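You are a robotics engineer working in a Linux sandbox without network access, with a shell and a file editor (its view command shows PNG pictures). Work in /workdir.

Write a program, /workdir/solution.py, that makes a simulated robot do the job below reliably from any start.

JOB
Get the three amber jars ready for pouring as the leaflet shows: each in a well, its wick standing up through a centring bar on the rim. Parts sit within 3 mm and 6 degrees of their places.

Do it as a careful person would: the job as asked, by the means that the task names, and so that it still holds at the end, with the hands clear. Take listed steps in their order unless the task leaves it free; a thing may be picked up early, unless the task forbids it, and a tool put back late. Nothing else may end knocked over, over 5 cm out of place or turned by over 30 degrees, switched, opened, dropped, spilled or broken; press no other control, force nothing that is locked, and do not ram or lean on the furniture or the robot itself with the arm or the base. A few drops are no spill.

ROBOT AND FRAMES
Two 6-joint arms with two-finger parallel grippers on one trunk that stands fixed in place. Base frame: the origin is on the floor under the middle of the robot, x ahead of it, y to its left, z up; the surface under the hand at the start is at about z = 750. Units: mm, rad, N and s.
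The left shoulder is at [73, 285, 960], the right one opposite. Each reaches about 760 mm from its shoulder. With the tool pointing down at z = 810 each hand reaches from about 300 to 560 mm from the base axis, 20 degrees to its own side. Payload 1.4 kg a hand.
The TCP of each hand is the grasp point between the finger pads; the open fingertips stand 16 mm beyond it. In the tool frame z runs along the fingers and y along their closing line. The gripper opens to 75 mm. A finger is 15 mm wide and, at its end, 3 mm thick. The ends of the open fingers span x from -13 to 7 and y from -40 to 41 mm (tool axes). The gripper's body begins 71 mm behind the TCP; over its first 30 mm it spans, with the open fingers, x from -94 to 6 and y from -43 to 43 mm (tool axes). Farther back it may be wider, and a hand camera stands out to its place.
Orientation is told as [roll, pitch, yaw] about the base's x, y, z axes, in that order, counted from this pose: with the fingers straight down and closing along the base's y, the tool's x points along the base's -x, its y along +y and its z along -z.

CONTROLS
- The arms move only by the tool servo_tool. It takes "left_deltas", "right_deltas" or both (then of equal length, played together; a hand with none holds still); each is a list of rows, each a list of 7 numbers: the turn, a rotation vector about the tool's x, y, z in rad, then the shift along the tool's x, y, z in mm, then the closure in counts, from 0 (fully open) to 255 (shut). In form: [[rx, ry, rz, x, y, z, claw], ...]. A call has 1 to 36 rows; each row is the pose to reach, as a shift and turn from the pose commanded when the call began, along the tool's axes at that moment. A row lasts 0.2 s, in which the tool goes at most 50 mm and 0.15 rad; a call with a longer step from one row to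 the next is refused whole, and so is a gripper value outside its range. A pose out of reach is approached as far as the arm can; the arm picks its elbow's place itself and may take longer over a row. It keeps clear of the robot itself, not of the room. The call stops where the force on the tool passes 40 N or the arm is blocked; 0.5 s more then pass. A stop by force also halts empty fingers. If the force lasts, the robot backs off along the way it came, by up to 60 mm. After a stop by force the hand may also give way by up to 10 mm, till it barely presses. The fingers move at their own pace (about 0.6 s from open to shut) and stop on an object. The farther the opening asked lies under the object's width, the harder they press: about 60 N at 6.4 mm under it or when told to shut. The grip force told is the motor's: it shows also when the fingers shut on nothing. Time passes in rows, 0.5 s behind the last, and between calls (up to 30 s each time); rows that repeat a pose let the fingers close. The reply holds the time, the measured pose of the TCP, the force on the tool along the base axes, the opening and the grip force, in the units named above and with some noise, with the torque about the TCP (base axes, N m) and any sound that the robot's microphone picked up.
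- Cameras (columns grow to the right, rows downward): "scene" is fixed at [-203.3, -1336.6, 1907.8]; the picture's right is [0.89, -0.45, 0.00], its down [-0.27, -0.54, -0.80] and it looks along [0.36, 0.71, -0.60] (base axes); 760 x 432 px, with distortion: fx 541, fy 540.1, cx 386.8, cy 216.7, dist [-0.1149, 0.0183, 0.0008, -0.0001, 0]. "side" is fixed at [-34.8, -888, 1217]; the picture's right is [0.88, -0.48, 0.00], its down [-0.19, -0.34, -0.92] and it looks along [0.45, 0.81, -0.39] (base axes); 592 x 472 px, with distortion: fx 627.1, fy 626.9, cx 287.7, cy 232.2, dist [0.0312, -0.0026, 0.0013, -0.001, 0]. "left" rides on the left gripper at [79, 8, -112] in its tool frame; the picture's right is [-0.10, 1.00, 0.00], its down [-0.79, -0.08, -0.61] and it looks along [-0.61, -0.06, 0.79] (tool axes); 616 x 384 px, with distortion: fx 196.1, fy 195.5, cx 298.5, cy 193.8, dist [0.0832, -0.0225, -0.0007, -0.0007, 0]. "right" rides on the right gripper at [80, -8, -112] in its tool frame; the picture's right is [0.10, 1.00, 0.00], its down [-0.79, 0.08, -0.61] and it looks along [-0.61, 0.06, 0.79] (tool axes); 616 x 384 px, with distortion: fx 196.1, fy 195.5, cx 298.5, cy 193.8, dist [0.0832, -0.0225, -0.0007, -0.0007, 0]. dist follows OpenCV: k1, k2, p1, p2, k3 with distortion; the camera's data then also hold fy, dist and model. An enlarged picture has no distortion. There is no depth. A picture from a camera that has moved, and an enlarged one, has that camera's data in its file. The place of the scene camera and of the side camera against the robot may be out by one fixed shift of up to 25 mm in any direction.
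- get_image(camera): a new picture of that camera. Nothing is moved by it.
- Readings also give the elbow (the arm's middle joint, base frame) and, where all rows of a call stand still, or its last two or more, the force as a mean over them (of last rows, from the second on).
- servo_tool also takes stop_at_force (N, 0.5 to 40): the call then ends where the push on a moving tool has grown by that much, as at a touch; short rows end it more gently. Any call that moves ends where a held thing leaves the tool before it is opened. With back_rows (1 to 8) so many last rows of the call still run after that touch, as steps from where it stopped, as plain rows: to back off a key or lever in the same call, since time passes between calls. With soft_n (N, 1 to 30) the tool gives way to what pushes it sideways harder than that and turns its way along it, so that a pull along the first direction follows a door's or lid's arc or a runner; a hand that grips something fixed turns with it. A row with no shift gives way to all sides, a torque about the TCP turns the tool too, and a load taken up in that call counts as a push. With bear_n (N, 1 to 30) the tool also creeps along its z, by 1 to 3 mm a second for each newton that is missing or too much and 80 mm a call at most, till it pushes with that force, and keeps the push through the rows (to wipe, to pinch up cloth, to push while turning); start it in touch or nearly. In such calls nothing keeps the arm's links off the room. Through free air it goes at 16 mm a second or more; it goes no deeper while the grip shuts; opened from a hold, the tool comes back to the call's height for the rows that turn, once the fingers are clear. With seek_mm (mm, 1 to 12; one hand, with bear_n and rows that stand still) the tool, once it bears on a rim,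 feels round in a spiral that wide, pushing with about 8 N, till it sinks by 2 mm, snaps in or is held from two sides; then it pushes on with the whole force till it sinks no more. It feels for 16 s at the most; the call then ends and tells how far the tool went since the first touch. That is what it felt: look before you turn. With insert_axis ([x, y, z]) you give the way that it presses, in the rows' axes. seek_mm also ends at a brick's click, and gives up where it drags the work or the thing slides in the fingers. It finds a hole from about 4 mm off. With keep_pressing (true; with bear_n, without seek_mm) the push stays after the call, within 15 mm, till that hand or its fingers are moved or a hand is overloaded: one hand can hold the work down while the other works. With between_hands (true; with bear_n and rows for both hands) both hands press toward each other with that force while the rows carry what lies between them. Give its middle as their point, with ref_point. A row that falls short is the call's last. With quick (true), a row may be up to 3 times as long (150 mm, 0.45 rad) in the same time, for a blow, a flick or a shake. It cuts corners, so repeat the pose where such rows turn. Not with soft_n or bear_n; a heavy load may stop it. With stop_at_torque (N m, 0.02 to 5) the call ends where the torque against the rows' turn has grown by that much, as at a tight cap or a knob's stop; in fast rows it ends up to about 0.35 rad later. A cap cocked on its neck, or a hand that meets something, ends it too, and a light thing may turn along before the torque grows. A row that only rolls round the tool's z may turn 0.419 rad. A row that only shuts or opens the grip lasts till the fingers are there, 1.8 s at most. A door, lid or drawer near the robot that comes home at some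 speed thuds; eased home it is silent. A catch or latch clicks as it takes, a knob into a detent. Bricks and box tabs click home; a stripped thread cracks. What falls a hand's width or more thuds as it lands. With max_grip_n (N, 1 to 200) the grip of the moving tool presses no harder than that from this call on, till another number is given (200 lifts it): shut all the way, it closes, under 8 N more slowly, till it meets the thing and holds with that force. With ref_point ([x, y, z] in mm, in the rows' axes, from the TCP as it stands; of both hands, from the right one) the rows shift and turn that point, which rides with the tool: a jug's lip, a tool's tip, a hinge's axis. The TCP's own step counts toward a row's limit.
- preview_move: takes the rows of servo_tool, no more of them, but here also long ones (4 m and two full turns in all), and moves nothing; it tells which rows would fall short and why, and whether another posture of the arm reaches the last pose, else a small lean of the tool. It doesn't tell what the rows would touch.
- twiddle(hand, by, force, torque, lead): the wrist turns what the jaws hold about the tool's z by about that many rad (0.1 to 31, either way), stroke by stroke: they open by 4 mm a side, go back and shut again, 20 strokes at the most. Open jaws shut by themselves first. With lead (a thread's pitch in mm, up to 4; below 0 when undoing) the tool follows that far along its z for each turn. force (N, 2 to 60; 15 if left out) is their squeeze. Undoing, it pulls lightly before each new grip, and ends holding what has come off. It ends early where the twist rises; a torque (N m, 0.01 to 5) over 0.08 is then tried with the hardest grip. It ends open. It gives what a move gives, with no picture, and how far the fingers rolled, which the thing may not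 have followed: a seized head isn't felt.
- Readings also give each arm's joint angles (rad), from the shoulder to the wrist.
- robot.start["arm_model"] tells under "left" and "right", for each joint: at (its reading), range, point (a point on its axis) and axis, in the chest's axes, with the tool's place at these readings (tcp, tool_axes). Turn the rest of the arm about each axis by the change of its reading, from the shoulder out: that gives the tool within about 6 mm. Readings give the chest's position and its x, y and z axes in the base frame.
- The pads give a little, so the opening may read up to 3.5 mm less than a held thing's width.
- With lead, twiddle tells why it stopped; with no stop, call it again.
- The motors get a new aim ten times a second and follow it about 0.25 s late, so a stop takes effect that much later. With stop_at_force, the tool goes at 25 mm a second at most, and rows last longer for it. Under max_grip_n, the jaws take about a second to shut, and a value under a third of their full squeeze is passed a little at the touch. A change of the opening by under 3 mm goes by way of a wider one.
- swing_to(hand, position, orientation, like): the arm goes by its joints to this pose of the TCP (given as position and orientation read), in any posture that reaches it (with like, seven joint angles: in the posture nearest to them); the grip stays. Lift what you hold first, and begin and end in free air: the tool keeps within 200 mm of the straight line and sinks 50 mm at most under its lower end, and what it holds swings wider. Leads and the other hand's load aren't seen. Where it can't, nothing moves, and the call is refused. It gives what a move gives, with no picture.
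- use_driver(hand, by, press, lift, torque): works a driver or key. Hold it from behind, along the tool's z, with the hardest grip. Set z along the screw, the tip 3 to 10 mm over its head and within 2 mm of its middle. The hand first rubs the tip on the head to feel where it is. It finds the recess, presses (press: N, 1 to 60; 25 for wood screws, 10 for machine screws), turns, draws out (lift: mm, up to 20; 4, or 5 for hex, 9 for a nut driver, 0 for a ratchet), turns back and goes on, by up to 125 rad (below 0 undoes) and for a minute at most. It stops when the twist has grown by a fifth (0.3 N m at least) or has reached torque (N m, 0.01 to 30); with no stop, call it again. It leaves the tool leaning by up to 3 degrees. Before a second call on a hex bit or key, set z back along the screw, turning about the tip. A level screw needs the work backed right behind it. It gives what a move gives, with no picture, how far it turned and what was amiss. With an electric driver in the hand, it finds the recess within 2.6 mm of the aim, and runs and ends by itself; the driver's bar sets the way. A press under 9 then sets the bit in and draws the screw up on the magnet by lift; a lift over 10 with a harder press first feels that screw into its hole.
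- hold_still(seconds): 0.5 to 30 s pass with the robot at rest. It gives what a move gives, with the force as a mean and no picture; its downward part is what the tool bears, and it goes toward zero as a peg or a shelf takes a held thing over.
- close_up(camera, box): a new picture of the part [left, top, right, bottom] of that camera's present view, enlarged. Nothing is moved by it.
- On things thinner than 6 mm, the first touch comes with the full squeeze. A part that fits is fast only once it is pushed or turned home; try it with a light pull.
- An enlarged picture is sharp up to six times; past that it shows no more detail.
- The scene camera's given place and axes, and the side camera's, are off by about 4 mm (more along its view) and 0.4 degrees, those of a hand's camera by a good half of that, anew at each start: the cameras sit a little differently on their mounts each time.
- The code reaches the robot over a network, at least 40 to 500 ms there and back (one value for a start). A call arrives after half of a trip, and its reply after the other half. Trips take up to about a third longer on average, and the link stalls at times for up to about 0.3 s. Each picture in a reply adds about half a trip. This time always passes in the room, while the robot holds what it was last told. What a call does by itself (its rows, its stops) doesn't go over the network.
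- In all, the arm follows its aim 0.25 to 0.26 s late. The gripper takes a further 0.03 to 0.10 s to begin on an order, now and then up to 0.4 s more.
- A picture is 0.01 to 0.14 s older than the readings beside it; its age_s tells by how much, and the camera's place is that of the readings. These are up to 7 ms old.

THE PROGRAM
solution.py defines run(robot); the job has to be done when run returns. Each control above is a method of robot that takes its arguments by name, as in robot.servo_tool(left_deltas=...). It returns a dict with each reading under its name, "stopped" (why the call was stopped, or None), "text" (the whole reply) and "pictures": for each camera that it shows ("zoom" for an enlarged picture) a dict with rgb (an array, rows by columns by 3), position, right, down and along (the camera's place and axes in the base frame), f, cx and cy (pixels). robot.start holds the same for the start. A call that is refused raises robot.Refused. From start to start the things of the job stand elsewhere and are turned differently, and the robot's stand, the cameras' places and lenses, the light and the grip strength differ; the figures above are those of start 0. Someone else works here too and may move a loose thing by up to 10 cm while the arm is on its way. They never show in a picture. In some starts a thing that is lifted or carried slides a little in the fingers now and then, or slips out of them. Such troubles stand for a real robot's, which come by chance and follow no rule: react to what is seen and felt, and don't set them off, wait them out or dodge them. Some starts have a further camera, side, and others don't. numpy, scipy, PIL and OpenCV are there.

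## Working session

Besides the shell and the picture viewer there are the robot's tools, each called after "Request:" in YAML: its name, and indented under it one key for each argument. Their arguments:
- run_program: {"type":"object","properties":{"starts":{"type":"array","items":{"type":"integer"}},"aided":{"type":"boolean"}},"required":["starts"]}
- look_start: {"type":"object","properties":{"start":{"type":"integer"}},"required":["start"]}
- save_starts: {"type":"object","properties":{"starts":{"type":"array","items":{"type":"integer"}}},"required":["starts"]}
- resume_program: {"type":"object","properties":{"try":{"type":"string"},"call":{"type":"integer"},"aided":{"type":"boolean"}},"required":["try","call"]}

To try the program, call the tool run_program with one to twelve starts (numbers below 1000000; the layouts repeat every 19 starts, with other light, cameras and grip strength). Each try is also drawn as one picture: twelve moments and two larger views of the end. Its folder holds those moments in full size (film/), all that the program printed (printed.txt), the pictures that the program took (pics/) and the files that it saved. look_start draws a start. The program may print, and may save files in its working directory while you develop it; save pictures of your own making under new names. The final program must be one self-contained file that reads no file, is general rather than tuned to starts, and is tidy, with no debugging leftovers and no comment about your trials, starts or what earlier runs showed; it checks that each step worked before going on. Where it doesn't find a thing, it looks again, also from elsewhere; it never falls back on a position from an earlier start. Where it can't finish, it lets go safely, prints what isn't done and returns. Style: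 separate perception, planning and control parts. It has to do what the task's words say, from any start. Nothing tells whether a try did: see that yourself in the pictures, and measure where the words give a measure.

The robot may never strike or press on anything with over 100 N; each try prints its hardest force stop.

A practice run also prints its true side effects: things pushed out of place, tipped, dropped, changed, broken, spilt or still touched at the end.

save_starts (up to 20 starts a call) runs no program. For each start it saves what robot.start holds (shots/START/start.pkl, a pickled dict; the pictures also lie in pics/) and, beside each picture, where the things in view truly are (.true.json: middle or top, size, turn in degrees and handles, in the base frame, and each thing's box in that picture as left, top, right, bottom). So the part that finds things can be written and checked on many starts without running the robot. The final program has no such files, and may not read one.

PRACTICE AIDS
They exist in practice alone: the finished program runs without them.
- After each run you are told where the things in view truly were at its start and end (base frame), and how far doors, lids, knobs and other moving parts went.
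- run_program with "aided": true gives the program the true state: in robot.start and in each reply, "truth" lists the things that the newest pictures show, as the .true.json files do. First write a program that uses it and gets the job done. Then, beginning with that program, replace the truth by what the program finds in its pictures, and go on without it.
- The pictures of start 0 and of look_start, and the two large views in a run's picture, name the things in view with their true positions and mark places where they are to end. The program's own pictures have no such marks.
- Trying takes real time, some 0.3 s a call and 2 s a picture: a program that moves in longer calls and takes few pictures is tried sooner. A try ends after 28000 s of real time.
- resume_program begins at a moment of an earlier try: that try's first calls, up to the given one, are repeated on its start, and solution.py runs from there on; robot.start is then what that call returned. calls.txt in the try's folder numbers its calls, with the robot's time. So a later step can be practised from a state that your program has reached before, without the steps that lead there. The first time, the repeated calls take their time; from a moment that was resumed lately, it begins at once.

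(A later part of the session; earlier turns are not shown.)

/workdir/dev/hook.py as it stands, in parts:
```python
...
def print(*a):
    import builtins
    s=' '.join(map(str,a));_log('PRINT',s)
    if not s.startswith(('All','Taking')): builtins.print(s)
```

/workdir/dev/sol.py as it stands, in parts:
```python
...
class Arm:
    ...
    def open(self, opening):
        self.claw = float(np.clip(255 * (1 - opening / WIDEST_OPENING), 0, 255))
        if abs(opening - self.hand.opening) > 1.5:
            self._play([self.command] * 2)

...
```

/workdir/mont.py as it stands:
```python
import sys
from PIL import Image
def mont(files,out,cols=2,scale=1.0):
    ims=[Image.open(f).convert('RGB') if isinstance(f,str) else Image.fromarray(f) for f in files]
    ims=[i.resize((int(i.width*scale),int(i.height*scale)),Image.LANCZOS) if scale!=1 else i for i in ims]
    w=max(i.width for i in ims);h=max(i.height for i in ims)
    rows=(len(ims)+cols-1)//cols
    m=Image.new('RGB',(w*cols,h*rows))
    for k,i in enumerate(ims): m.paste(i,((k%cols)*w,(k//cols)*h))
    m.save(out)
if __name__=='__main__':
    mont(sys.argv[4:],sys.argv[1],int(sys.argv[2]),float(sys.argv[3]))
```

View /tmp/m.png

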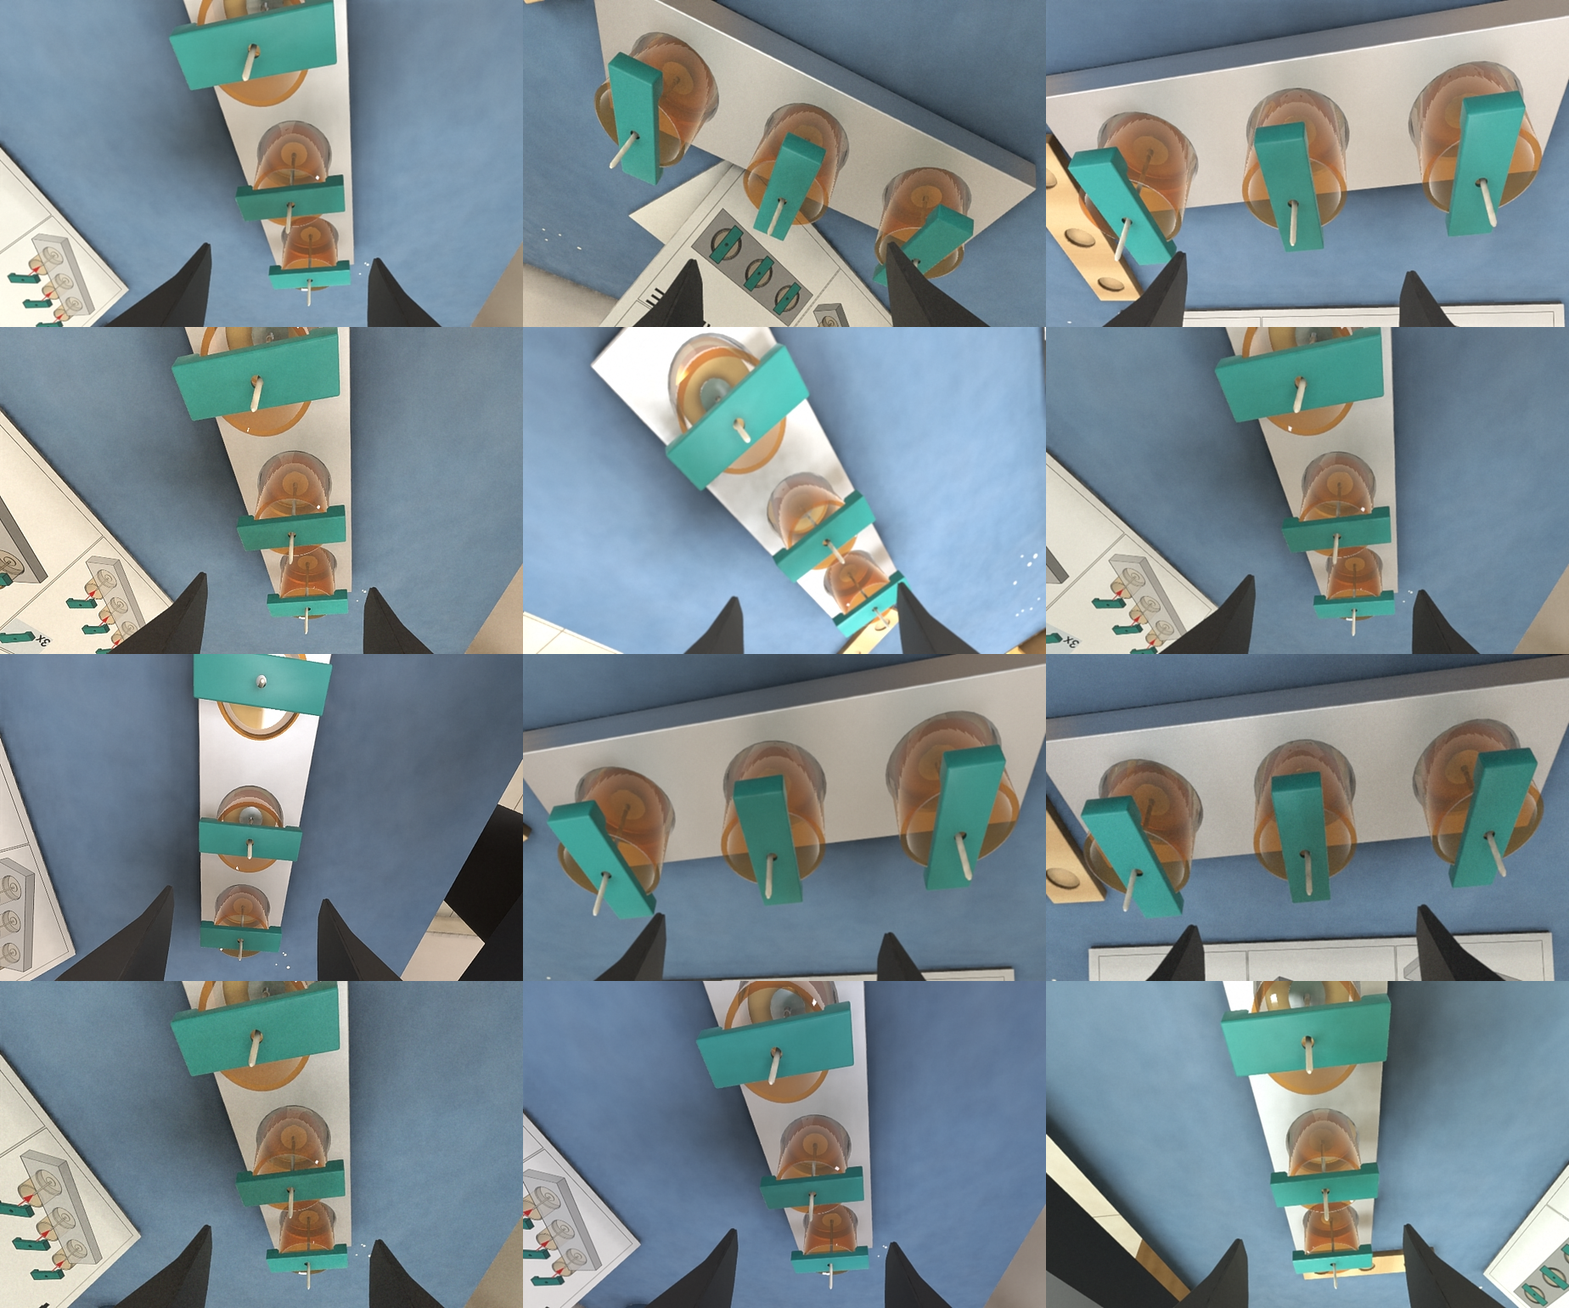

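Request:
run_program:
  starts: [122,123,124,125,126,127,128,129,130,131,132,133]

```text
start 122: the program ran to its end; ended at 731 s after 297 calls; force stops 0; side effects: none; picture: runs/027_start122/film.png
truly, at the start (base frame, mm): amber votive jar middle [294.0, 407.0, 779.0], turned 103.0 degrees; waxed votive wick middle [578.0, 58.0, 797.0], turned -33.0 degrees; teal centring bar middle [677.0, -54.0, 756.0], turned -12.0 degrees; amber votive jar middle [359.0, 502.0, 779.0], turned 172.0 degrees; waxed votive wick middle [610.0, 109.0, 797.0], turned -33.0 degrees; teal centring bar middle [546.0, 322.0, 756.0], turned 36.0 degrees; amber votive jar middle [537.0, 413.0, 779.0], turned -127.0 degrees; waxed votive wick middle [642.0, 160.0, 797.0], turned -33.0 degrees; teal centring bar middle [371.0, 127.0, 756.0], turned -8.0 degrees; cooling plate middle [470.0, 258.0, 762.0], turned -45.0 degrees; pink jar candle middle [527.0, -576.0, 784.0], turned -135.0 degrees; cream jar candle middle [583.0, -499.0, 784.0], turned -135.0 degrees; yellow sponge middle [665.0, -438.0, 763.0]; leaflet middle [730.0, 484.0, 883.0], turned -44.0 degrees; wick stand middle [610.0, 109.0, 755.0], turned -33.0 degrees; empty candle jar middle [647.0, -576.0, 784.0], turned -135.0 degrees
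truly, at the end (base frame, mm): amber votive jar middle [407.0, 320.0, 791.0], turned 59.0 degrees; waxed votive wick middle [468.0, 258.0, 810.0], turned -24.0 degrees; teal centring bar middle [532.0, 195.0, 820.0], turned 45.0 degrees; amber votive jar middle [469.0, 258.0, 791.0], turned 137.0 degrees; waxed votive wick middle [407.0, 320.0, 810.0], turned -13.0 degrees; teal centring bar middle [407.0, 319.0, 820.0], turned 45.0 degrees; amber votive jar middle [532.0, 195.0, 791.0], turned -162.0 degrees; waxed votive wick middle [531.0, 196.0, 810.0], turned -35.0 degrees; teal centring bar middle [469.0, 257.0, 820.0], turned 45.0 degrees; cooling plate middle [470.0, 258.0, 762.0], turned -45.0 degrees; pink jar candle middle [527.0, -576.0, 784.0], turned -135.0 degrees; cream jar candle middle [583.0, -499.0, 784.0], turned -135.0 degrees; wick stand middle [610.0, 109.0, 755.0], turned -33.0 degrees; yellow sponge middle [665.0, -438.0, 763.0]
Taking stock again: the left arm stopped: stopped in row 8 (left hand): the held thing left the tool; the commanded pose is now the measured one.
All jars are in place.
All wicks are in place.
All centring bars are in place.

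start 123: the program ran to its end; ended at 631 s after 261 calls; force stops 0; side effects: none; picture: runs/027_start123/film.png
truly, at the start (base frame, mm): amber votive jar middle [611.0, 48.0, 779.0], turned 128.0 degrees; waxed votive wick middle [432.0, -324.0, 797.0], turned -64.0 degrees; teal centring bar middle [335.0, -333.0, 756.0], turned -4.0 degrees; amber votive jar middle [636.0, -66.0, 779.0], turned 172.0 degrees; waxed votive wick middle [485.0, -297.0, 797.0], turned -64.0 degrees; teal centring bar middle [348.0, -101.0, 756.0], turned -177.0 degrees; amber votive jar middle [447.0, 209.0, 779.0], turned -59.0 degrees; waxed votive wick middle [539.0, -271.0, 797.0], turned -64.0 degrees; teal centring bar middle [338.0, -250.0, 756.0], turned 130.0 degrees; wick stand middle [485.0, -297.0, 755.0], turned -64.0 degrees; cooling plate middle [465.0, -50.0, 762.0], turned -90.0 degrees
truly, at the end (base frame, mm): amber votive jar middle [464.0, -137.0, 791.0], turned 109.0 degrees; waxed votive wick middle [463.0, -138.0, 810.0], turned -43.0 degrees; teal centring bar middle [464.0, -137.0, 820.0], turned 0.0 degrees; amber votive jar middle [465.0, -49.0, 791.0], turned 179.0 degrees; waxed votive wick middle [464.0, -50.0, 810.0], turned -33.0 degrees; teal centring bar middle [464.0, -49.0, 820.0], turned 180.0 degrees; amber votive jar middle [464.0, 38.0, 791.0], turned -80.0 degrees; waxed votive wick middle [464.0, 39.0, 810.0], turned -29.0 degrees; teal centring bar middle [464.0, 38.0, 820.0], turned -180.0 degrees; wick stand middle [486.0, -297.0, 755.0], turned -63.0 degrees; green plastic wax scraper middle [200.0, -680.0, 753.0], turned -85.0 degrees; blue dried flower middle [282.0, -705.0, 756.0], turned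 -132.0 degrees; blue dried flower middle [310.0, -705.0, 756.0], turned -150.0 degrees; blue dried flower middle [338.0, -704.0, 756.0], turned -161.0 degrees; blue dried flower middle [297.0, -720.0, 761.0], turned -172.0 degrees; blue dried flower middle [326.0, -720.0, 761.0], turned -163.0 degrees
truly, parts that move: blue flower box lid turns from 0 (shut) to 115 (open) degrees: -0 at the start, -0 to -0 on the way, -0 at the end; yellow flower box lid turns from 0 (shut) to 115 (open) degrees: -0 at the start, -0 to -0 on the way, -0 at the end
All jars are in place.
All wicks are in place.
All centring bars are in place.

start 124: the program ran to its end; ended at 640 s after 259 calls; force stops 0; side effects: none; picture: runs/027_start124/film.png
truly, at the start (base frame, mm): amber votive jar middle [394.0, 129.0, 779.0], turned 35.0 degrees; waxed votive wick middle [396.0, -351.0, 797.0], turned -60.0 degrees; teal centring bar middle [306.0, -54.0, 756.0], turned -121.0 degrees; amber votive jar middle [556.0, 197.0, 779.0], turned -10.0 degrees; waxed votive wick middle [448.0, -321.0, 797.0], turned -60.0 degrees; teal centring bar middle [287.0, -448.0, 756.0], turned -33.0 degrees; amber votive jar middle [458.0, 280.0, 779.0], turned -103.0 degrees; waxed votive wick middle [500.0, -291.0, 797.0], turned -60.0 degrees; teal centring bar middle [323.0, -185.0, 756.0], turned -135.0 degrees; cooling plate middle [415.0, -100.0, 762.0], turned -90.0 degrees; wick stand middle [448.0, -321.0, 755.0], turned -60.0 degrees; green plastic wax scraper middle [150.0, -730.0, 753.0], turned -85.0 degrees; blue dried flower middle [260.0, -755.0, 756.0], turned -150.0 degrees; blue dried flower middle [232.0, -755.0, 756.0], turned -132.0 degrees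; blue dried flower middle [288.0, -754.0, 756.0], turned -161.0 degrees; blue dried flower middle [247.0, -770.0, 761.0], turned -172.0 degrees
truly, at the end (base frame, mm): amber votive jar middle [415.0, -189.0, 791.0], turned -4.0 degrees; waxed votive wick middle [414.0, -189.0, 810.0], turned -34.0 degrees; teal centring bar middle [415.0, -12.0, 820.0], turned -180.0 degrees; amber votive jar middle [414.0, -100.0, 791.0], turned -50.0 degrees; waxed votive wick middle [415.0, -99.0, 810.0], turned -34.0 degrees; teal centring bar middle [414.0, -100.0, 820.0], turned 0.0 degrees; amber votive jar middle [415.0, -12.0, 791.0], turned -143.0 degrees; waxed votive wick middle [415.0, -11.0, 810.0], turned -23.0 degrees; teal centring bar middle [415.0, -188.0, 820.0], turned -180.0 degrees; wick stand middle [449.0, -321.0, 755.0], turned -60.0 degrees; cooling plate middle [415.0, -100.0, 762.0], turned -90.0 degrees; green plastic wax scraper middle [150.0, -730.0, 753.0], turned -85.0 degrees; blue dried flower middle [288.0, -754.0, 756.0], turned -161.0 degrees; blue dried flower middle [260.0, -755.0, 756.0], turned -150.0 degrees; blue dried flower middle [232.0, -755.0, 756.0], turned -132.0 degrees; yellow dried flower middle [402.0, -744.0, 756.0], turned -103.0 degrees
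All jars are in place.
All wicks are in place.
All centring bars are in place.

start 125: the program ran to its end; ended at 665 s after 262 calls; force stops 0; side effects: none; picture: runs/027_start125/film.png
truly, at the start (base frame, mm): amber votive jar middle [563.0, 28.0, 779.0], turned 87.0 degrees; waxed votive wick middle [510.0, -274.0, 797.0], turned -92.0 degrees; teal centring bar middle [348.0, 0.0, 756.0], turned 0.0 degrees; amber votive jar middle [543.0, 135.0, 779.0], turned -164.0 degrees; waxed votive wick middle [570.0, -277.0, 797.0], turned -92.0 degrees; teal centring bar middle [383.0, -276.0, 756.0], turned -137.0 degrees; amber votive jar middle [397.0, 237.0, 779.0], turned -92.0 degrees; waxed votive wick middle [630.0, -279.0, 797.0], turned -92.0 degrees; teal centring bar middle [354.0, -190.0, 756.0], turned 1.0 degrees; cooling plate middle [465.0, -50.0, 762.0], turned -90.0 degrees; wick stand middle [570.0, -277.0, 755.0], turned -92.0 degrees
truly, at the end (base frame, mm): amber votive jar middle [465.0, -138.0, 791.0], turned 67.0 degrees; waxed votive wick middle [465.0, -139.0, 810.0], turned -82.0 degrees; teal centring bar middle [464.0, 39.0, 820.0], turned 1.0 degrees; amber votive jar middle [465.0, -50.0, 791.0], turned 165.0 degrees; waxed votive wick middle [465.0, -49.0, 810.0], turned -78.0 degrees; teal centring bar middle [465.0, -138.0, 820.0], turned 180.0 degrees; amber votive jar middle [465.0, 38.0, 791.0], turned -112.0 degrees; waxed votive wick middle [465.0, 39.0, 811.0], turned -69.0 degrees; teal centring bar middle [465.0, -49.0, 820.0], turned 0.0 degrees; green plastic wax scraper middle [200.0, -680.0, 753.0], turned -85.0 degrees; blue dried flower middle [282.0, -705.0, 756.0],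 turned -132.0 degrees; blue dried flower middle [310.0, -705.0, 756.0], turned -150.0 degrees; blue dried flower middle [338.0, -704.0, 756.0], turned -161.0 degrees; wick stand middle [569.0, -277.0, 755.0], turned -93.0 degrees; blue dried flower middle [297.0, -720.0, 761.0], turned -172.0 degrees; blue dried flower middle [326.0, -720.0, 761.0], turned -163.0 degrees
truly, parts that move: yellow flower box lid turns from 0 (shut) to 115 (open) degrees: -0 at the start, -0 to -0 on the way, -0 at the end; blue flower box lid turns from 0 (shut) to 115 (open) degrees: -0 at the start, -0 to -0 on the way, -0 at the end
All jars are in place.
All wicks are in place.
All centring bars are in place.

start 126: the program ran to its end; ended at 1232 s after 396 calls; force stops 0; side effects: none; picture: runs/027_start126/film.png
truly, at the start (base frame, mm): amber votive jar middle [453.0, 120.0, 779.0], turned 122.0 degrees; waxed votive wick middle [429.0, -208.0, 797.0], turned -110.0 degrees; teal centring bar middle [515.0, -439.0, 756.0], turned 39.0 degrees; amber votive jar middle [675.0, 117.0, 779.0], turned -135.0 degrees; waxed votive wick middle [485.0, -228.0, 797.0], turned -110.0 degrees; teal centring bar middle [665.0, -266.0, 756.0], turned 120.0 degrees; amber votive jar middle [433.0, 217.0, 779.0], turned -168.0 degrees; waxed votive wick middle [542.0, -248.0, 797.0], turned -110.0 degrees; teal centring bar middle [561.0, -324.0, 756.0], turned 138.0 degrees; yellow sponge middle [210.0, -630.0, 763.0]; cream jar candle middle [110.0, -615.0, 784.0], turned 180.0 degrees; green plastic wax scraper middle [300.0, -630.0, 753.0], turned -85.0 degrees; fragrance bottle cap middle [210.0, -770.0, 838.0], turned -100.0 degrees; blue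 dried flower middle [382.0, -655.0, 756.0], turned -132.0 degrees; pink jar candle middle [15.0, -630.0, 784.0], turned 180.0 degrees; empty candle jar middle [100.0, -715.0, 784.0], turned 180.0 degrees
truly, at the end (base frame, mm): amber votive jar middle [564.0, 0.0, 791.0], turned 103.0 degrees; waxed votive wick middle [564.0, 89.0, 810.0], turned -85.0 degrees; teal centring bar middle [564.0, 89.0, 820.0], turned 0.0 degrees; amber votive jar middle [564.0, -89.0, 791.0], turned -137.0 degrees; waxed votive wick middle [565.0, -88.0, 810.0], turned -92.0 degrees; teal centring bar middle [564.0, 0.0, 820.0], turned 179.0 degrees; amber votive jar middle [564.0, 88.0, 791.0], turned -178.0 degrees; waxed votive wick middle [563.0, 0.0, 810.0], turned -83.0 degrees; teal centring bar middle [564.0, -89.0, 820.0], turned 180.0 degrees; green plastic wax scraper middle [300.0, -630.0, 753.0], turned -85.0 degrees; yellow sponge middle [210.0, -630.0, 763.0]; wick stand middle [486.0, -229.0, 755.0], turned -109.0 degrees; cream jar candle middle [110.0, -615.0, 784.0], turned 180.0 degrees; blue dried flower middle [382.0, -655.0, 756.0], turned -132.0 degrees; blue dried flower middle [410.0, -655.0, 756.0], turned -150.0 degrees; blue dried flower middle [397.0, -670.0, 761.0], turned -172.0 degrees
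All jars are in place.
All wicks are in place.
All centring bars are in place.

start 127: the program ran to its end; ended at 624 s after 266 calls; force stops 0; side effects: none; picture: runs/027_start127/film.png
truly, at the start (base frame, mm): amber votive jar middle [451.0, 194.0, 779.0], turned -46.0 degrees; waxed votive wick middle [470.0, -296.0, 797.0], turned -84.0 degrees; teal centring bar middle [332.0, -422.0, 756.0], turned -21.0 degrees; amber votive jar middle [594.0, -58.0, 779.0], turned -101.0 degrees; waxed votive wick middle [530.0, -290.0, 797.0], turned -84.0 degrees; teal centring bar middle [298.0, -343.0, 756.0], turned 124.0 degrees; amber votive jar middle [538.0, 144.0, 779.0], turned -177.0 degrees; waxed votive wick middle [589.0, -284.0, 797.0], turned -84.0 degrees; teal centring bar middle [693.0, -411.0, 756.0], turned -117.0 degrees; green plastic wax scraper middle [200.0, -680.0, 753.0], turned -85.0 degrees; yellow sponge middle [110.0, -680.0, 763.0]; blue dried flower middle [282.0, -705.0, 756.0], turned -132.0 degrees; blue dried flower middle [310.0, -705.0, 756.0], turned -150.0 degrees; blue dried flower middle [297.0, -720.0, 761.0], turned -172.0 degrees; blue flower box lid middle [308.0, -750.0, 792.0], turned to -0.0 degrees (shut 0.0, open 115.0); blue dried flower middle [338.0, -704.0, 756.0], turned -161.0 degrees
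truly, at the end (base frame, mm): amber votive jar middle [464.0, 38.0, 791.0], turned -56.0 degrees; waxed votive wick middle [466.0, -139.0, 810.0], turned -70.0 degrees; teal centring bar middle [465.0, -49.0, 820.0], turned 0.0 degrees; amber votive jar middle [466.0, -139.0, 791.0], turned -100.0 degrees; waxed votive wick middle [466.0, -49.0, 810.0], turned -60.0 degrees; teal centring bar middle [466.0, -138.0, 820.0], turned -180.0 degrees; amber votive jar middle [465.0, -49.0, 791.0], turned 153.0 degrees; waxed votive wick middle [464.0, 39.0, 810.0], turned -50.0 degrees; teal centring bar middle [464.0, 38.0, 820.0], turned -180.0 degrees; wick stand middle [530.0, -290.0, 755.0], turned -84.0 degrees; green plastic wax scraper middle [200.0, -680.0, 753.0], turned -85.0 degrees; blue dried flower middle [282.0, -705.0, 756.0], turned -132.0 degrees; blue dried flower middle [310.0, -705.0, 756.0], turned -150.0 degrees; blue dried flower middle [338.0, -704.0, 756.0], turned -161.0 degrees; blue dried flower middle [297.0, -720.0, 761.0], turned -172.0 degrees; blue dried flower middle [326.0, -720.0, 761.0], turned -163.0 degrees
truly, parts that move: blue flower box lid turns from 0 (shut) to 115 (open) degrees: -0 at the start, -0 to -0 on the way, -0 at the end
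All jars are in place.
All wicks are in place.
All centring bars are in place.

start 128: the program ran to its end; ended at 797 s after 307 calls; force stops 0; side effects: none; picture: runs/027_start128/film.png
truly, at the start (base frame, mm): amber votive jar middle [324.0, 145.0, 779.0], turned -129.0 degrees; waxed votive wick middle [430.0, -250.0, 797.0], turned -86.0 degrees; teal centring bar middle [429.0, -382.0, 756.0], turned -95.0 degrees; amber votive jar middle [567.0, 48.0, 779.0], turned -111.0 degrees; waxed votive wick middle [490.0, -246.0, 797.0], turned -86.0 degrees; teal centring bar middle [586.0, -472.0, 756.0], turned 42.0 degrees; amber votive jar middle [576.0, -165.0, 779.0], turned -142.0 degrees; waxed votive wick middle [550.0, -242.0, 797.0], turned -86.0 degrees; teal centring bar middle [505.0, -332.0, 756.0], turned 175.0 degrees; cooling plate middle [465.0, -50.0, 762.0], turned -90.0 degrees; wick stand middle [490.0, -246.0, 755.0], turned -86.0 degrees; blue dried flower middle [310.0, -705.0, 756.0], turned -150.0 degrees; blue dried flower middle [338.0, -704.0, 756.0], turned -161.0 degrees; blue dried flower middle [282.0, -705.0, 756.0], turned -132.0 degrees; blue dried flower middle [326.0, -720.0, 761.0], turned -163.0 degrees; blue dried flower middle [297.0, -720.0, 761.0], turned -172.0 degrees
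truly, at the end (base frame, mm): amber votive jar middle [464.0, 38.0, 791.0], turned -129.0 degrees; waxed votive wick middle [464.0, -138.0, 810.0], turned -88.0 degrees; teal centring bar middle [465.0, -138.0, 820.0], turned 0.0 degrees; amber votive jar middle [465.0, -49.0, 791.0], turned -131.0 degrees; waxed votive wick middle [466.0, -50.0, 810.0], turned -60.0 degrees; teal centring bar middle [464.0, 39.0, 820.0], turned 0.0 degrees; amber votive jar middle [465.0, -138.0, 791.0], turned -141.0 degrees; waxed votive wick middle [464.0, 39.0, 810.0], turned -48.0 degrees; teal centring bar middle [465.0, -50.0, 820.0], turned 180.0 degrees; wick stand middle [490.0, -246.0, 755.0], turned -86.0 degrees; green plastic wax scraper middle [200.0, -680.0, 753.0], turned -85.0 degrees; blue dried flower middle [282.0, -705.0, 756.0], turned -132.0 degrees; blue dried flower middle [310.0, -705.0, 756.0], turned -150.0 degrees; blue dried flower middle [338.0, -704.0, 756.0], turned -161.0 degrees; blue dried flower middle [297.0, -720.0, 761.0], turned -172.0 degrees; blue dried flower middle [326.0, -720.0, 761.0], turned -163.0 degrees
truly, parts that move: blue flower box lid turns from 0 (shut) to 115 (open) degrees: -0 at the start, -0 to -0 on the way, -0 at the end
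All jars are in place.
All wicks are in place.
All centring bars are in place.

start 129: the program ran to its end; ended at 678 s after 263 calls; force stops 0; side effects: none; picture: runs/027_start129/film.png
truly, at the start (base frame, mm): amber votive jar middle [603.0, -40.0, 779.0], turned -118.0 degrees; waxed votive wick middle [527.0, -241.0, 797.0], turned -87.0 degrees; teal centring bar middle [529.0, -411.0, 756.0], turned 69.0 degrees; amber votive jar middle [325.0, 192.0, 779.0], turned -109.0 degrees; waxed votive wick middle [587.0, -238.0, 797.0], turned -87.0 degrees; teal centring bar middle [315.0, -414.0, 756.0], turned -86.0 degrees; amber votive jar middle [438.0, 263.0, 779.0], turned 99.0 degrees; waxed votive wick middle [647.0, -235.0, 797.0], turned -87.0 degrees; teal centring bar middle [377.0, -453.0, 756.0], turned 93.0 degrees; cooling plate middle [465.0, -50.0, 762.0], turned -90.0 degrees; wick stand middle [587.0, -238.0, 755.0], turned -87.0 degrees
truly, at the end (base frame, mm): amber votive jar middle [466.0, -138.0, 791.0], turned -128.0 degrees; waxed votive wick middle [465.0, -139.0, 810.0], turned -75.0 degrees; teal centring bar middle [463.0, 37.0, 820.0], turned 0.0 degrees; amber votive jar middle [464.0, 38.0, 791.0], turned -109.0 degrees; waxed votive wick middle [464.0, -51.0, 810.0], turned -76.0 degrees; teal centring bar middle [465.0, -139.0, 820.0], turned 0.0 degrees; amber votive jar middle [465.0, -50.0, 791.0], turned 50.0 degrees; waxed votive wick middle [463.0, 37.0, 810.0], turned -63.0 degrees; teal centring bar middle [465.0, -50.0, 820.0], turned -180.0 degrees; green plastic wax scraper middle [200.0, -680.0, 753.0], turned -85.0 degrees; blue dried flower middle [282.0, -705.0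, 756.0], turned -132.0 degrees; blue dried flower middle [310.0, -705.0, 756.0], turned -150.0 degrees; blue dried flower middle [338.0, -704.0, 756.0], turned -161.0 degrees; blue dried flower middle [297.0, -720.0, 761.0], turned -172.0 degrees; blue dried flower middle [326.0, -720.0, 761.0], turned -163.0 degrees; yellow sponge middle [110.0, -680.0, 763.0]
All jars are in place.
All wicks are in place.
All centring bars are in place.

start 130: the program ran to its end; ended at 866 s after 315 calls; force stops 0; side effects: none; picture: runs/027_start130/film.png
truly, at the start (base frame, mm): amber votive jar middle [484.0, 408.0, 779.0], turned 135.0 degrees; waxed votive wick middle [436.0, -248.0, 797.0], turned -59.0 degrees; teal centring bar middle [439.0, -412.0, 756.0], turned 178.0 degrees; amber votive jar middle [432.0, 133.0, 779.0], turned -114.0 degrees; waxed votive wick middle [487.0, -217.0, 797.0], turned -59.0 degrees; teal centring bar middle [606.0, -371.0, 756.0], turned -114.0 degrees; amber votive jar middle [549.0, 257.0, 779.0], turned 170.0 degrees; waxed votive wick middle [539.0, -186.0, 797.0], turned -59.0 degrees; teal centring bar middle [704.0, -383.0, 756.0], turned 25.0 degrees; yellow sponge middle [210.0, -630.0, 763.0]; green plastic wax scraper middle [300.0, -630.0, 753.0], turned -85.0 degrees; cream jar candle middle [110.0, -615.0, 784.0], turned 180.0 degrees; blue dried flower middle [382.0, -655.0, 756.0], turned -132.0 degrees; fragrance bottle cap middle [210.0, -770.0, 838.0], turned -100.0 degrees; blue dried flower middle [397.0, -670.0, 761.0], turned -172.0 degrees; blue dried flower middle [410.0, -655.0, 756.0], turned -150.0 degrees
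truly, at the end (base frame, mm): amber votive jar middle [564.0, 87.0, 791.0], turned 104.0 degrees; waxed votive wick middle [564.0, 88.0, 810.0], turned -20.0 degrees; teal centring bar middle [564.0, 87.0, 820.0], turned 180.0 degrees; amber votive jar middle [564.0, -88.0, 791.0], turned -147.0 degrees; waxed votive wick middle [563.0, -88.0, 810.0], turned -50.0 degrees; teal centring bar middle [564.0, -88.0, 820.0], turned 180.0 degrees; amber votive jar middle [564.0, -1.0, 791.0], turned 139.0 degrees; waxed votive wick middle [564.0, 0.0, 810.0], turned -38.0 degrees; teal centring bar middle [563.0, -1.0, 820.0], turned 0.0 degrees; green plastic wax scraper middle [300.0, -630.0, 753.0], turned -85.0 degrees; yellow sponge middle [210.0, -630.0, 763.0]; cream jar candle middle [110.0, -615.0, 784.0], turned 180.0 degrees; blue dried flower middle [382.0, -655.0, 756.0], turned -132.0 degrees; wick stand middle [488.0, -217.0, 755.0], turned -59.0 degrees; blue dried flower middle [410.0, -655.0, 756.0], turned -150.0 degrees; blue dried flower middle [397.0, -670.0, 761.0], turned -172.0 degrees
All jars are in place.
All wicks are in place.
All centring bars are in place.

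start 131: the program ran to its end; ended at 605 s after 244 calls; force stops 0; side effects: none; picture: runs/027_start131/film.png
truly, at the start (base frame, mm): amber votive jar middle [539.0, 135.0, 779.0], turned 79.0 degrees; waxed votive wick middle [480.0, -226.0, 797.0], turned -97.0 degrees; teal centring bar middle [593.0, -369.0, 756.0], turned -62.0 degrees; amber votive jar middle [580.0, -103.0, 779.0], turned -135.0 degrees; waxed votive wick middle [539.0, -234.0, 797.0], turned -97.0 degrees; teal centring bar middle [355.0, -297.0, 756.0], turned -96.0 degrees; amber votive jar middle [591.0, 244.0, 779.0], turned -86.0 degrees; waxed votive wick middle [599.0, -241.0, 797.0], turned -97.0 degrees; teal centring bar middle [505.0, -442.0, 756.0], turned 41.0 degrees; cooling plate middle [465.0, -50.0, 762.0], turned -90.0 degrees; wick stand middle [539.0, -234.0, 755.0], turned -97.0 degrees
truly, at the end (base frame, mm): amber votive jar middle [464.0, 38.0, 791.0], turned 68.0 degrees; waxed votive wick middle [464.0, -138.0, 810.0], turned -83.0 degrees; teal centring bar middle [464.0, 38.0, 820.0], turned 0.0 degrees; amber votive jar middle [466.0, -138.0, 791.0], turned -135.0 degrees; waxed votive wick middle [464.0, -51.0, 810.0], turned -74.0 degrees; teal centring bar middle [465.0, -137.0, 820.0], turned -180.0 degrees; amber votive jar middle [465.0, -50.0, 791.0], turned -126.0 degrees; waxed votive wick middle [465.0, 39.0, 811.0], turned -64.0 degrees; teal centring bar middle [465.0, -50.0, 820.0], turned 0.0 degrees; green plastic wax scraper middle [200.0, -680.0, 753.0], turned -85.0 degrees; wick stand middle [539.0, -234.0, 755.0], turned -97.0 degrees; blue dried flower middle [282.0, -705.0, 756.0], turned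 -132.0 degrees; blue dried flower middle [310.0, -705.0, 756.0], turned -150.0 degrees; blue dried flower middle [338.0, -704.0, 756.0], turned -161.0 degrees; blue dried flower middle [297.0, -720.0, 761.0], turned -172.0 degrees; blue dried flower middle [326.0, -720.0, 761.0], turned -163.0 degrees
truly, parts that move: yellow flower box lid turns from 0 (shut) to 115 (open) degrees: -0 at the start, -0 to -0 on the way, -0 at the end
All jars are in place.
All wicks are in place.
All centring bars are in place.

start 132: the program ran to its end; ended at 779 s after 315 calls; force stops 0; side effects: none; picture: runs/027_start132/film.png
truly, at the start (base frame, mm): amber votive jar middle [547.0, 197.0, 779.0], turned 17.0 degrees; waxed votive wick middle [458.0, -232.0, 797.0], turned -89.0 degrees; teal centring bar middle [335.0, -282.0, 756.0], turned -144.0 degrees; amber votive jar middle [331.0, 163.0, 779.0], turned -161.0 degrees; waxed votive wick middle [518.0, -231.0, 797.0], turned -89.0 degrees; teal centring bar middle [328.0, -365.0, 756.0], turned -127.0 degrees; amber votive jar middle [579.0, 9.0, 779.0], turned 7.0 degrees; waxed votive wick middle [578.0, -231.0, 797.0], turned -89.0 degrees; teal centring bar middle [470.0, -312.0, 756.0], turned -143.0 degrees; cooling plate middle [465.0, -50.0, 762.0], turned -90.0 degrees; wick stand middle [518.0, -231.0, 755.0], turned -89.0 degrees
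truly, at the end (base frame, mm): amber votive jar middle [464.0, 38.0, 791.0], turned -21.0 degrees; waxed votive wick middle [465.0, -139.0, 810.0], turned -86.0 degrees; teal centring bar middle [464.0, -50.0, 820.0], turned 180.0 degrees; amber votive jar middle [466.0, -139.0, 791.0], turned 149.0 degrees; waxed votive wick middle [465.0, -50.0, 810.0], turned -77.0 degrees; teal centring bar middle [465.0, -139.0, 820.0], turned 180.0 degrees; amber votive jar middle [465.0, -51.0, 791.0], turned -3.0 degrees; waxed votive wick middle [463.0, 38.0, 811.0], turned -53.0 degrees; teal centring bar middle [464.0, 37.0, 820.0], turned 180.0 degrees; wick stand middle [518.0, -231.0, 755.0], turned -89.0 degrees; green plastic wax scraper middle [200.0, -680.0, 753.0], turned -85.0 degrees; blue dried flower middle [282.0, -705.0, 756.0], turned -132.0 degrees; blue dried flower middle [310.0, -705.0, 756.0], turned -150.0 degrees; blue dried flower middle [338.0, -704.0, 756.0], turned -161.0 degrees; blue dried flower middle [297.0, -720.0, 761.0], turned -172.0 degrees; blue dried flower middle [326.0, -720.0, 761.0], turned -163.0 degrees
Taking stock again: the jar has been moved.
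Taking stock again: the wick has shifted in the fingers.
All jars are in place.
All wicks are in place.
All centring bars are in place.

start 133: the program ran to its end; ended at 771 s after 299 calls; force stops 0; side effects: none; picture: runs/027_start133/film.png
truly, at the start (base frame, mm): amber votive jar middle [487.0, 158.0, 779.0], turned 60.0 degrees; waxed votive wick middle [298.0, -349.0, 797.0], turned -70.0 degrees; teal centring bar middle [288.0, -217.0, 756.0], turned 103.0 degrees; amber votive jar middle [324.0, 129.0, 779.0], turned 97.0 degrees; waxed votive wick middle [355.0, -329.0, 797.0], turned -70.0 degrees; teal centring bar middle [561.0, -119.0, 756.0], turned 56.0 degrees; amber votive jar middle [576.0, 215.0, 779.0], turned -39.0 degrees; waxed votive wick middle [411.0, -308.0, 797.0], turned -70.0 degrees; teal centring bar middle [461.0, -478.0, 756.0], turned -15.0 degrees; wick stand middle [355.0, -329.0, 755.0], turned -70.0 degrees; cooling plate middle [415.0, -100.0, 762.0], turned -90.0 degrees; leaflet middle [740.0, -168.0, 883.0], turned -85.0 degrees
truly, at the end (base frame, mm): amber votive jar middle [415.0, -12.0, 791.0], turned 39.0 degrees; waxed votive wick middle [414.0, -189.0, 810.0], turned -15.0 degrees; teal centring bar middle [414.0, -12.0, 820.0], turned 180.0 degrees; amber votive jar middle [414.0, -189.0, 791.0], turned 54.0 degrees; waxed votive wick middle [415.0, -100.0, 810.0], turned -34.0 degrees; teal centring bar middle [415.0, -100.0, 820.0], turned 0.0 degrees; amber votive jar middle [416.0, -100.0, 791.0], turned -79.0 degrees; waxed votive wick middle [415.0, -13.0, 810.0], turned -30.0 degrees; teal centring bar middle [414.0, -189.0, 820.0], turned 0.0 degrees;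 wick stand middle [355.0, -329.0, 755.0], turned -70.0 degrees; cooling plate middle [415.0, -100.0, 762.0], turned -90.0 degrees; green plastic wax scraper middle [150.0, -730.0, 753.0], turned -85.0 degrees; blue dried flower middle [288.0, -754.0, 756.0], turned -161.0 degrees; blue dried flower middle [260.0, -755.0, 756.0], turned -150.0 degrees; blue dried flower middle [232.0, -755.0, 756.0], turned -132.0 degrees; yellow dried flower middle [402.0, -744.0, 756.0], turned -103.0 degrees
Taking stock again: the right arm stopped: stopped in row 13 (right hand): the held thing left the tool; the commanded pose is now the measured one.
Taking stock again: the centring bar has been moved.
All jars are in place.
All wicks are in place.
All centring bars are in place.
```

```bash
cd /workdir; head -30 runs/027_start122/calls.txt | cut -c1-150; grep -n -i "stop\|left the" runs/027_start1{22,33}/calls.txt | cut -c1-200; grep -n swing_to runs/027_start1{22,33}/calls.txt | cut -c1-100; md5sum solution.py runs/027_start122/solution.py
```

```text
1 1.0 s swing_to
2 2.0 s swing_to
3 2.2 s close_up
4 5.7 s servo_tool
5 6.0 s get_image
6 11.5 s servo_tool
7 11.7 s get_image
8 18.7 s servo_tool
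9 18.9 s get_image
10 22.4 s servo_tool
11 22.6 s get_image
12 23.6 s close_up
13 27.9 s servo_tool
14 28.1 s get_image
15 31.8 s servo_tool
16 32.0 s get_image
17 36.4 s servo_tool
18 36.6 s get_image
19 40.4 s servo_tool
20 40.6 s get_image
21 49.4 s servo_tool
22 49.6 s get_image
23 50.5 s close_up
24 52.9 s servo_tool
25 55.4 s servo_tool
26 55.6 s close_up
27 57.9 s servo_tool
28 60.2 s servo_tool
29 62.9 s servo_tool
30 63.1 s close_up
runs/027_start122/calls.txt:1:1 1.0 s swing_to
runs/027_start122/calls.txt:2:2 2.0 s swing_to
runs/027_start122/calls.txt:55:55 119.2 s swing_to
runs/027_start133/calls.txt:1:1 1.2 s swing_to
runs/027_start133/calls.txt:2:2 2.6 s swing_to
runs/027_start133/calls.txt:57:57 141.3 s swing_to
b3826690ae3744ae7dd16340cb753838  solution.py
b3826690ae3744ae7dd16340cb753838  runs/027_start122/solution.py
```

```bash
cd /workdir; F=$(python - <<'E'
import glob,re
for d,c in(('027_start122',55),('027_start133',57)):
    L=[l.split() for l in open(f'runs/{d}/calls.txt')];P=sorted(p for p in glob.glob(f'runs/{d}/pics/*.png') if '/000_' not in p)
    n=sum(l[-1] in('close_up','get_image') for l in L[:c])
    print(*P[n-1:n+3])
E
); echo $F; python mont.py /tmp/m.png 4 0.65 $F
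```

```text
runs/027_start122/pics/066_zoom.png runs/027_start122/pics/074_left.png runs/027_start122/pics/075_zoom.png runs/027_start122/pics/077_left.png runs/027_start133/pics/073_zoom.png runs/027_start133/pics/080_right.png runs/027_start133/pics/081_zoom.png runs/027_start133/pics/084_right.png
```

View /tmp/m.png

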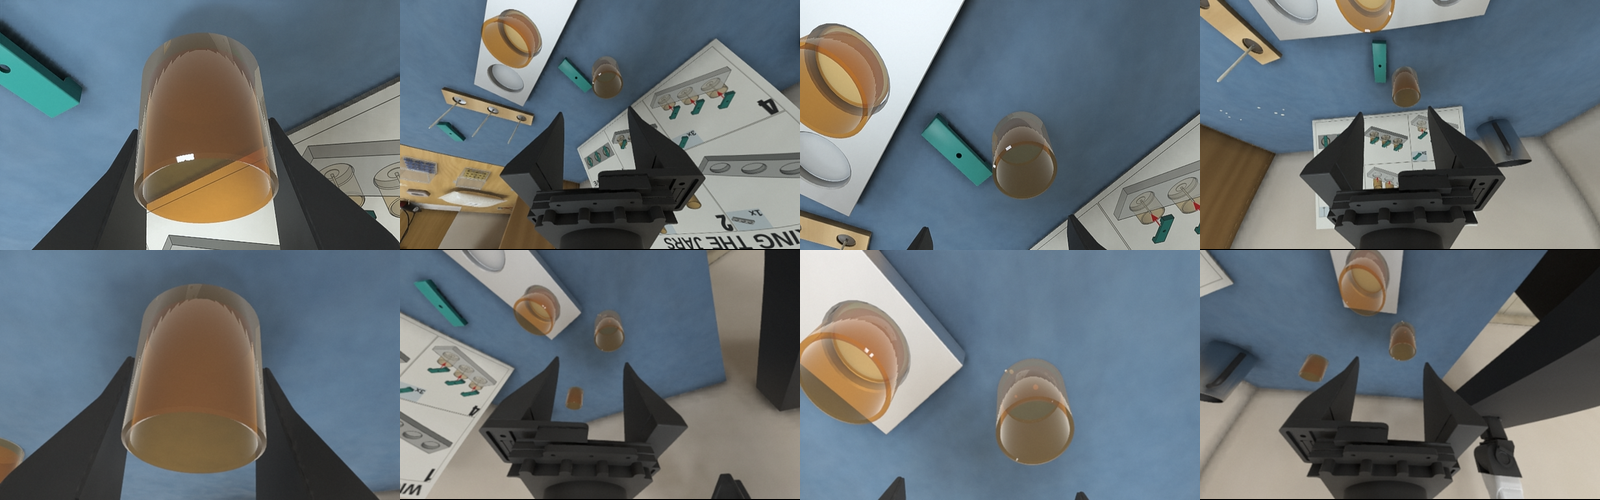

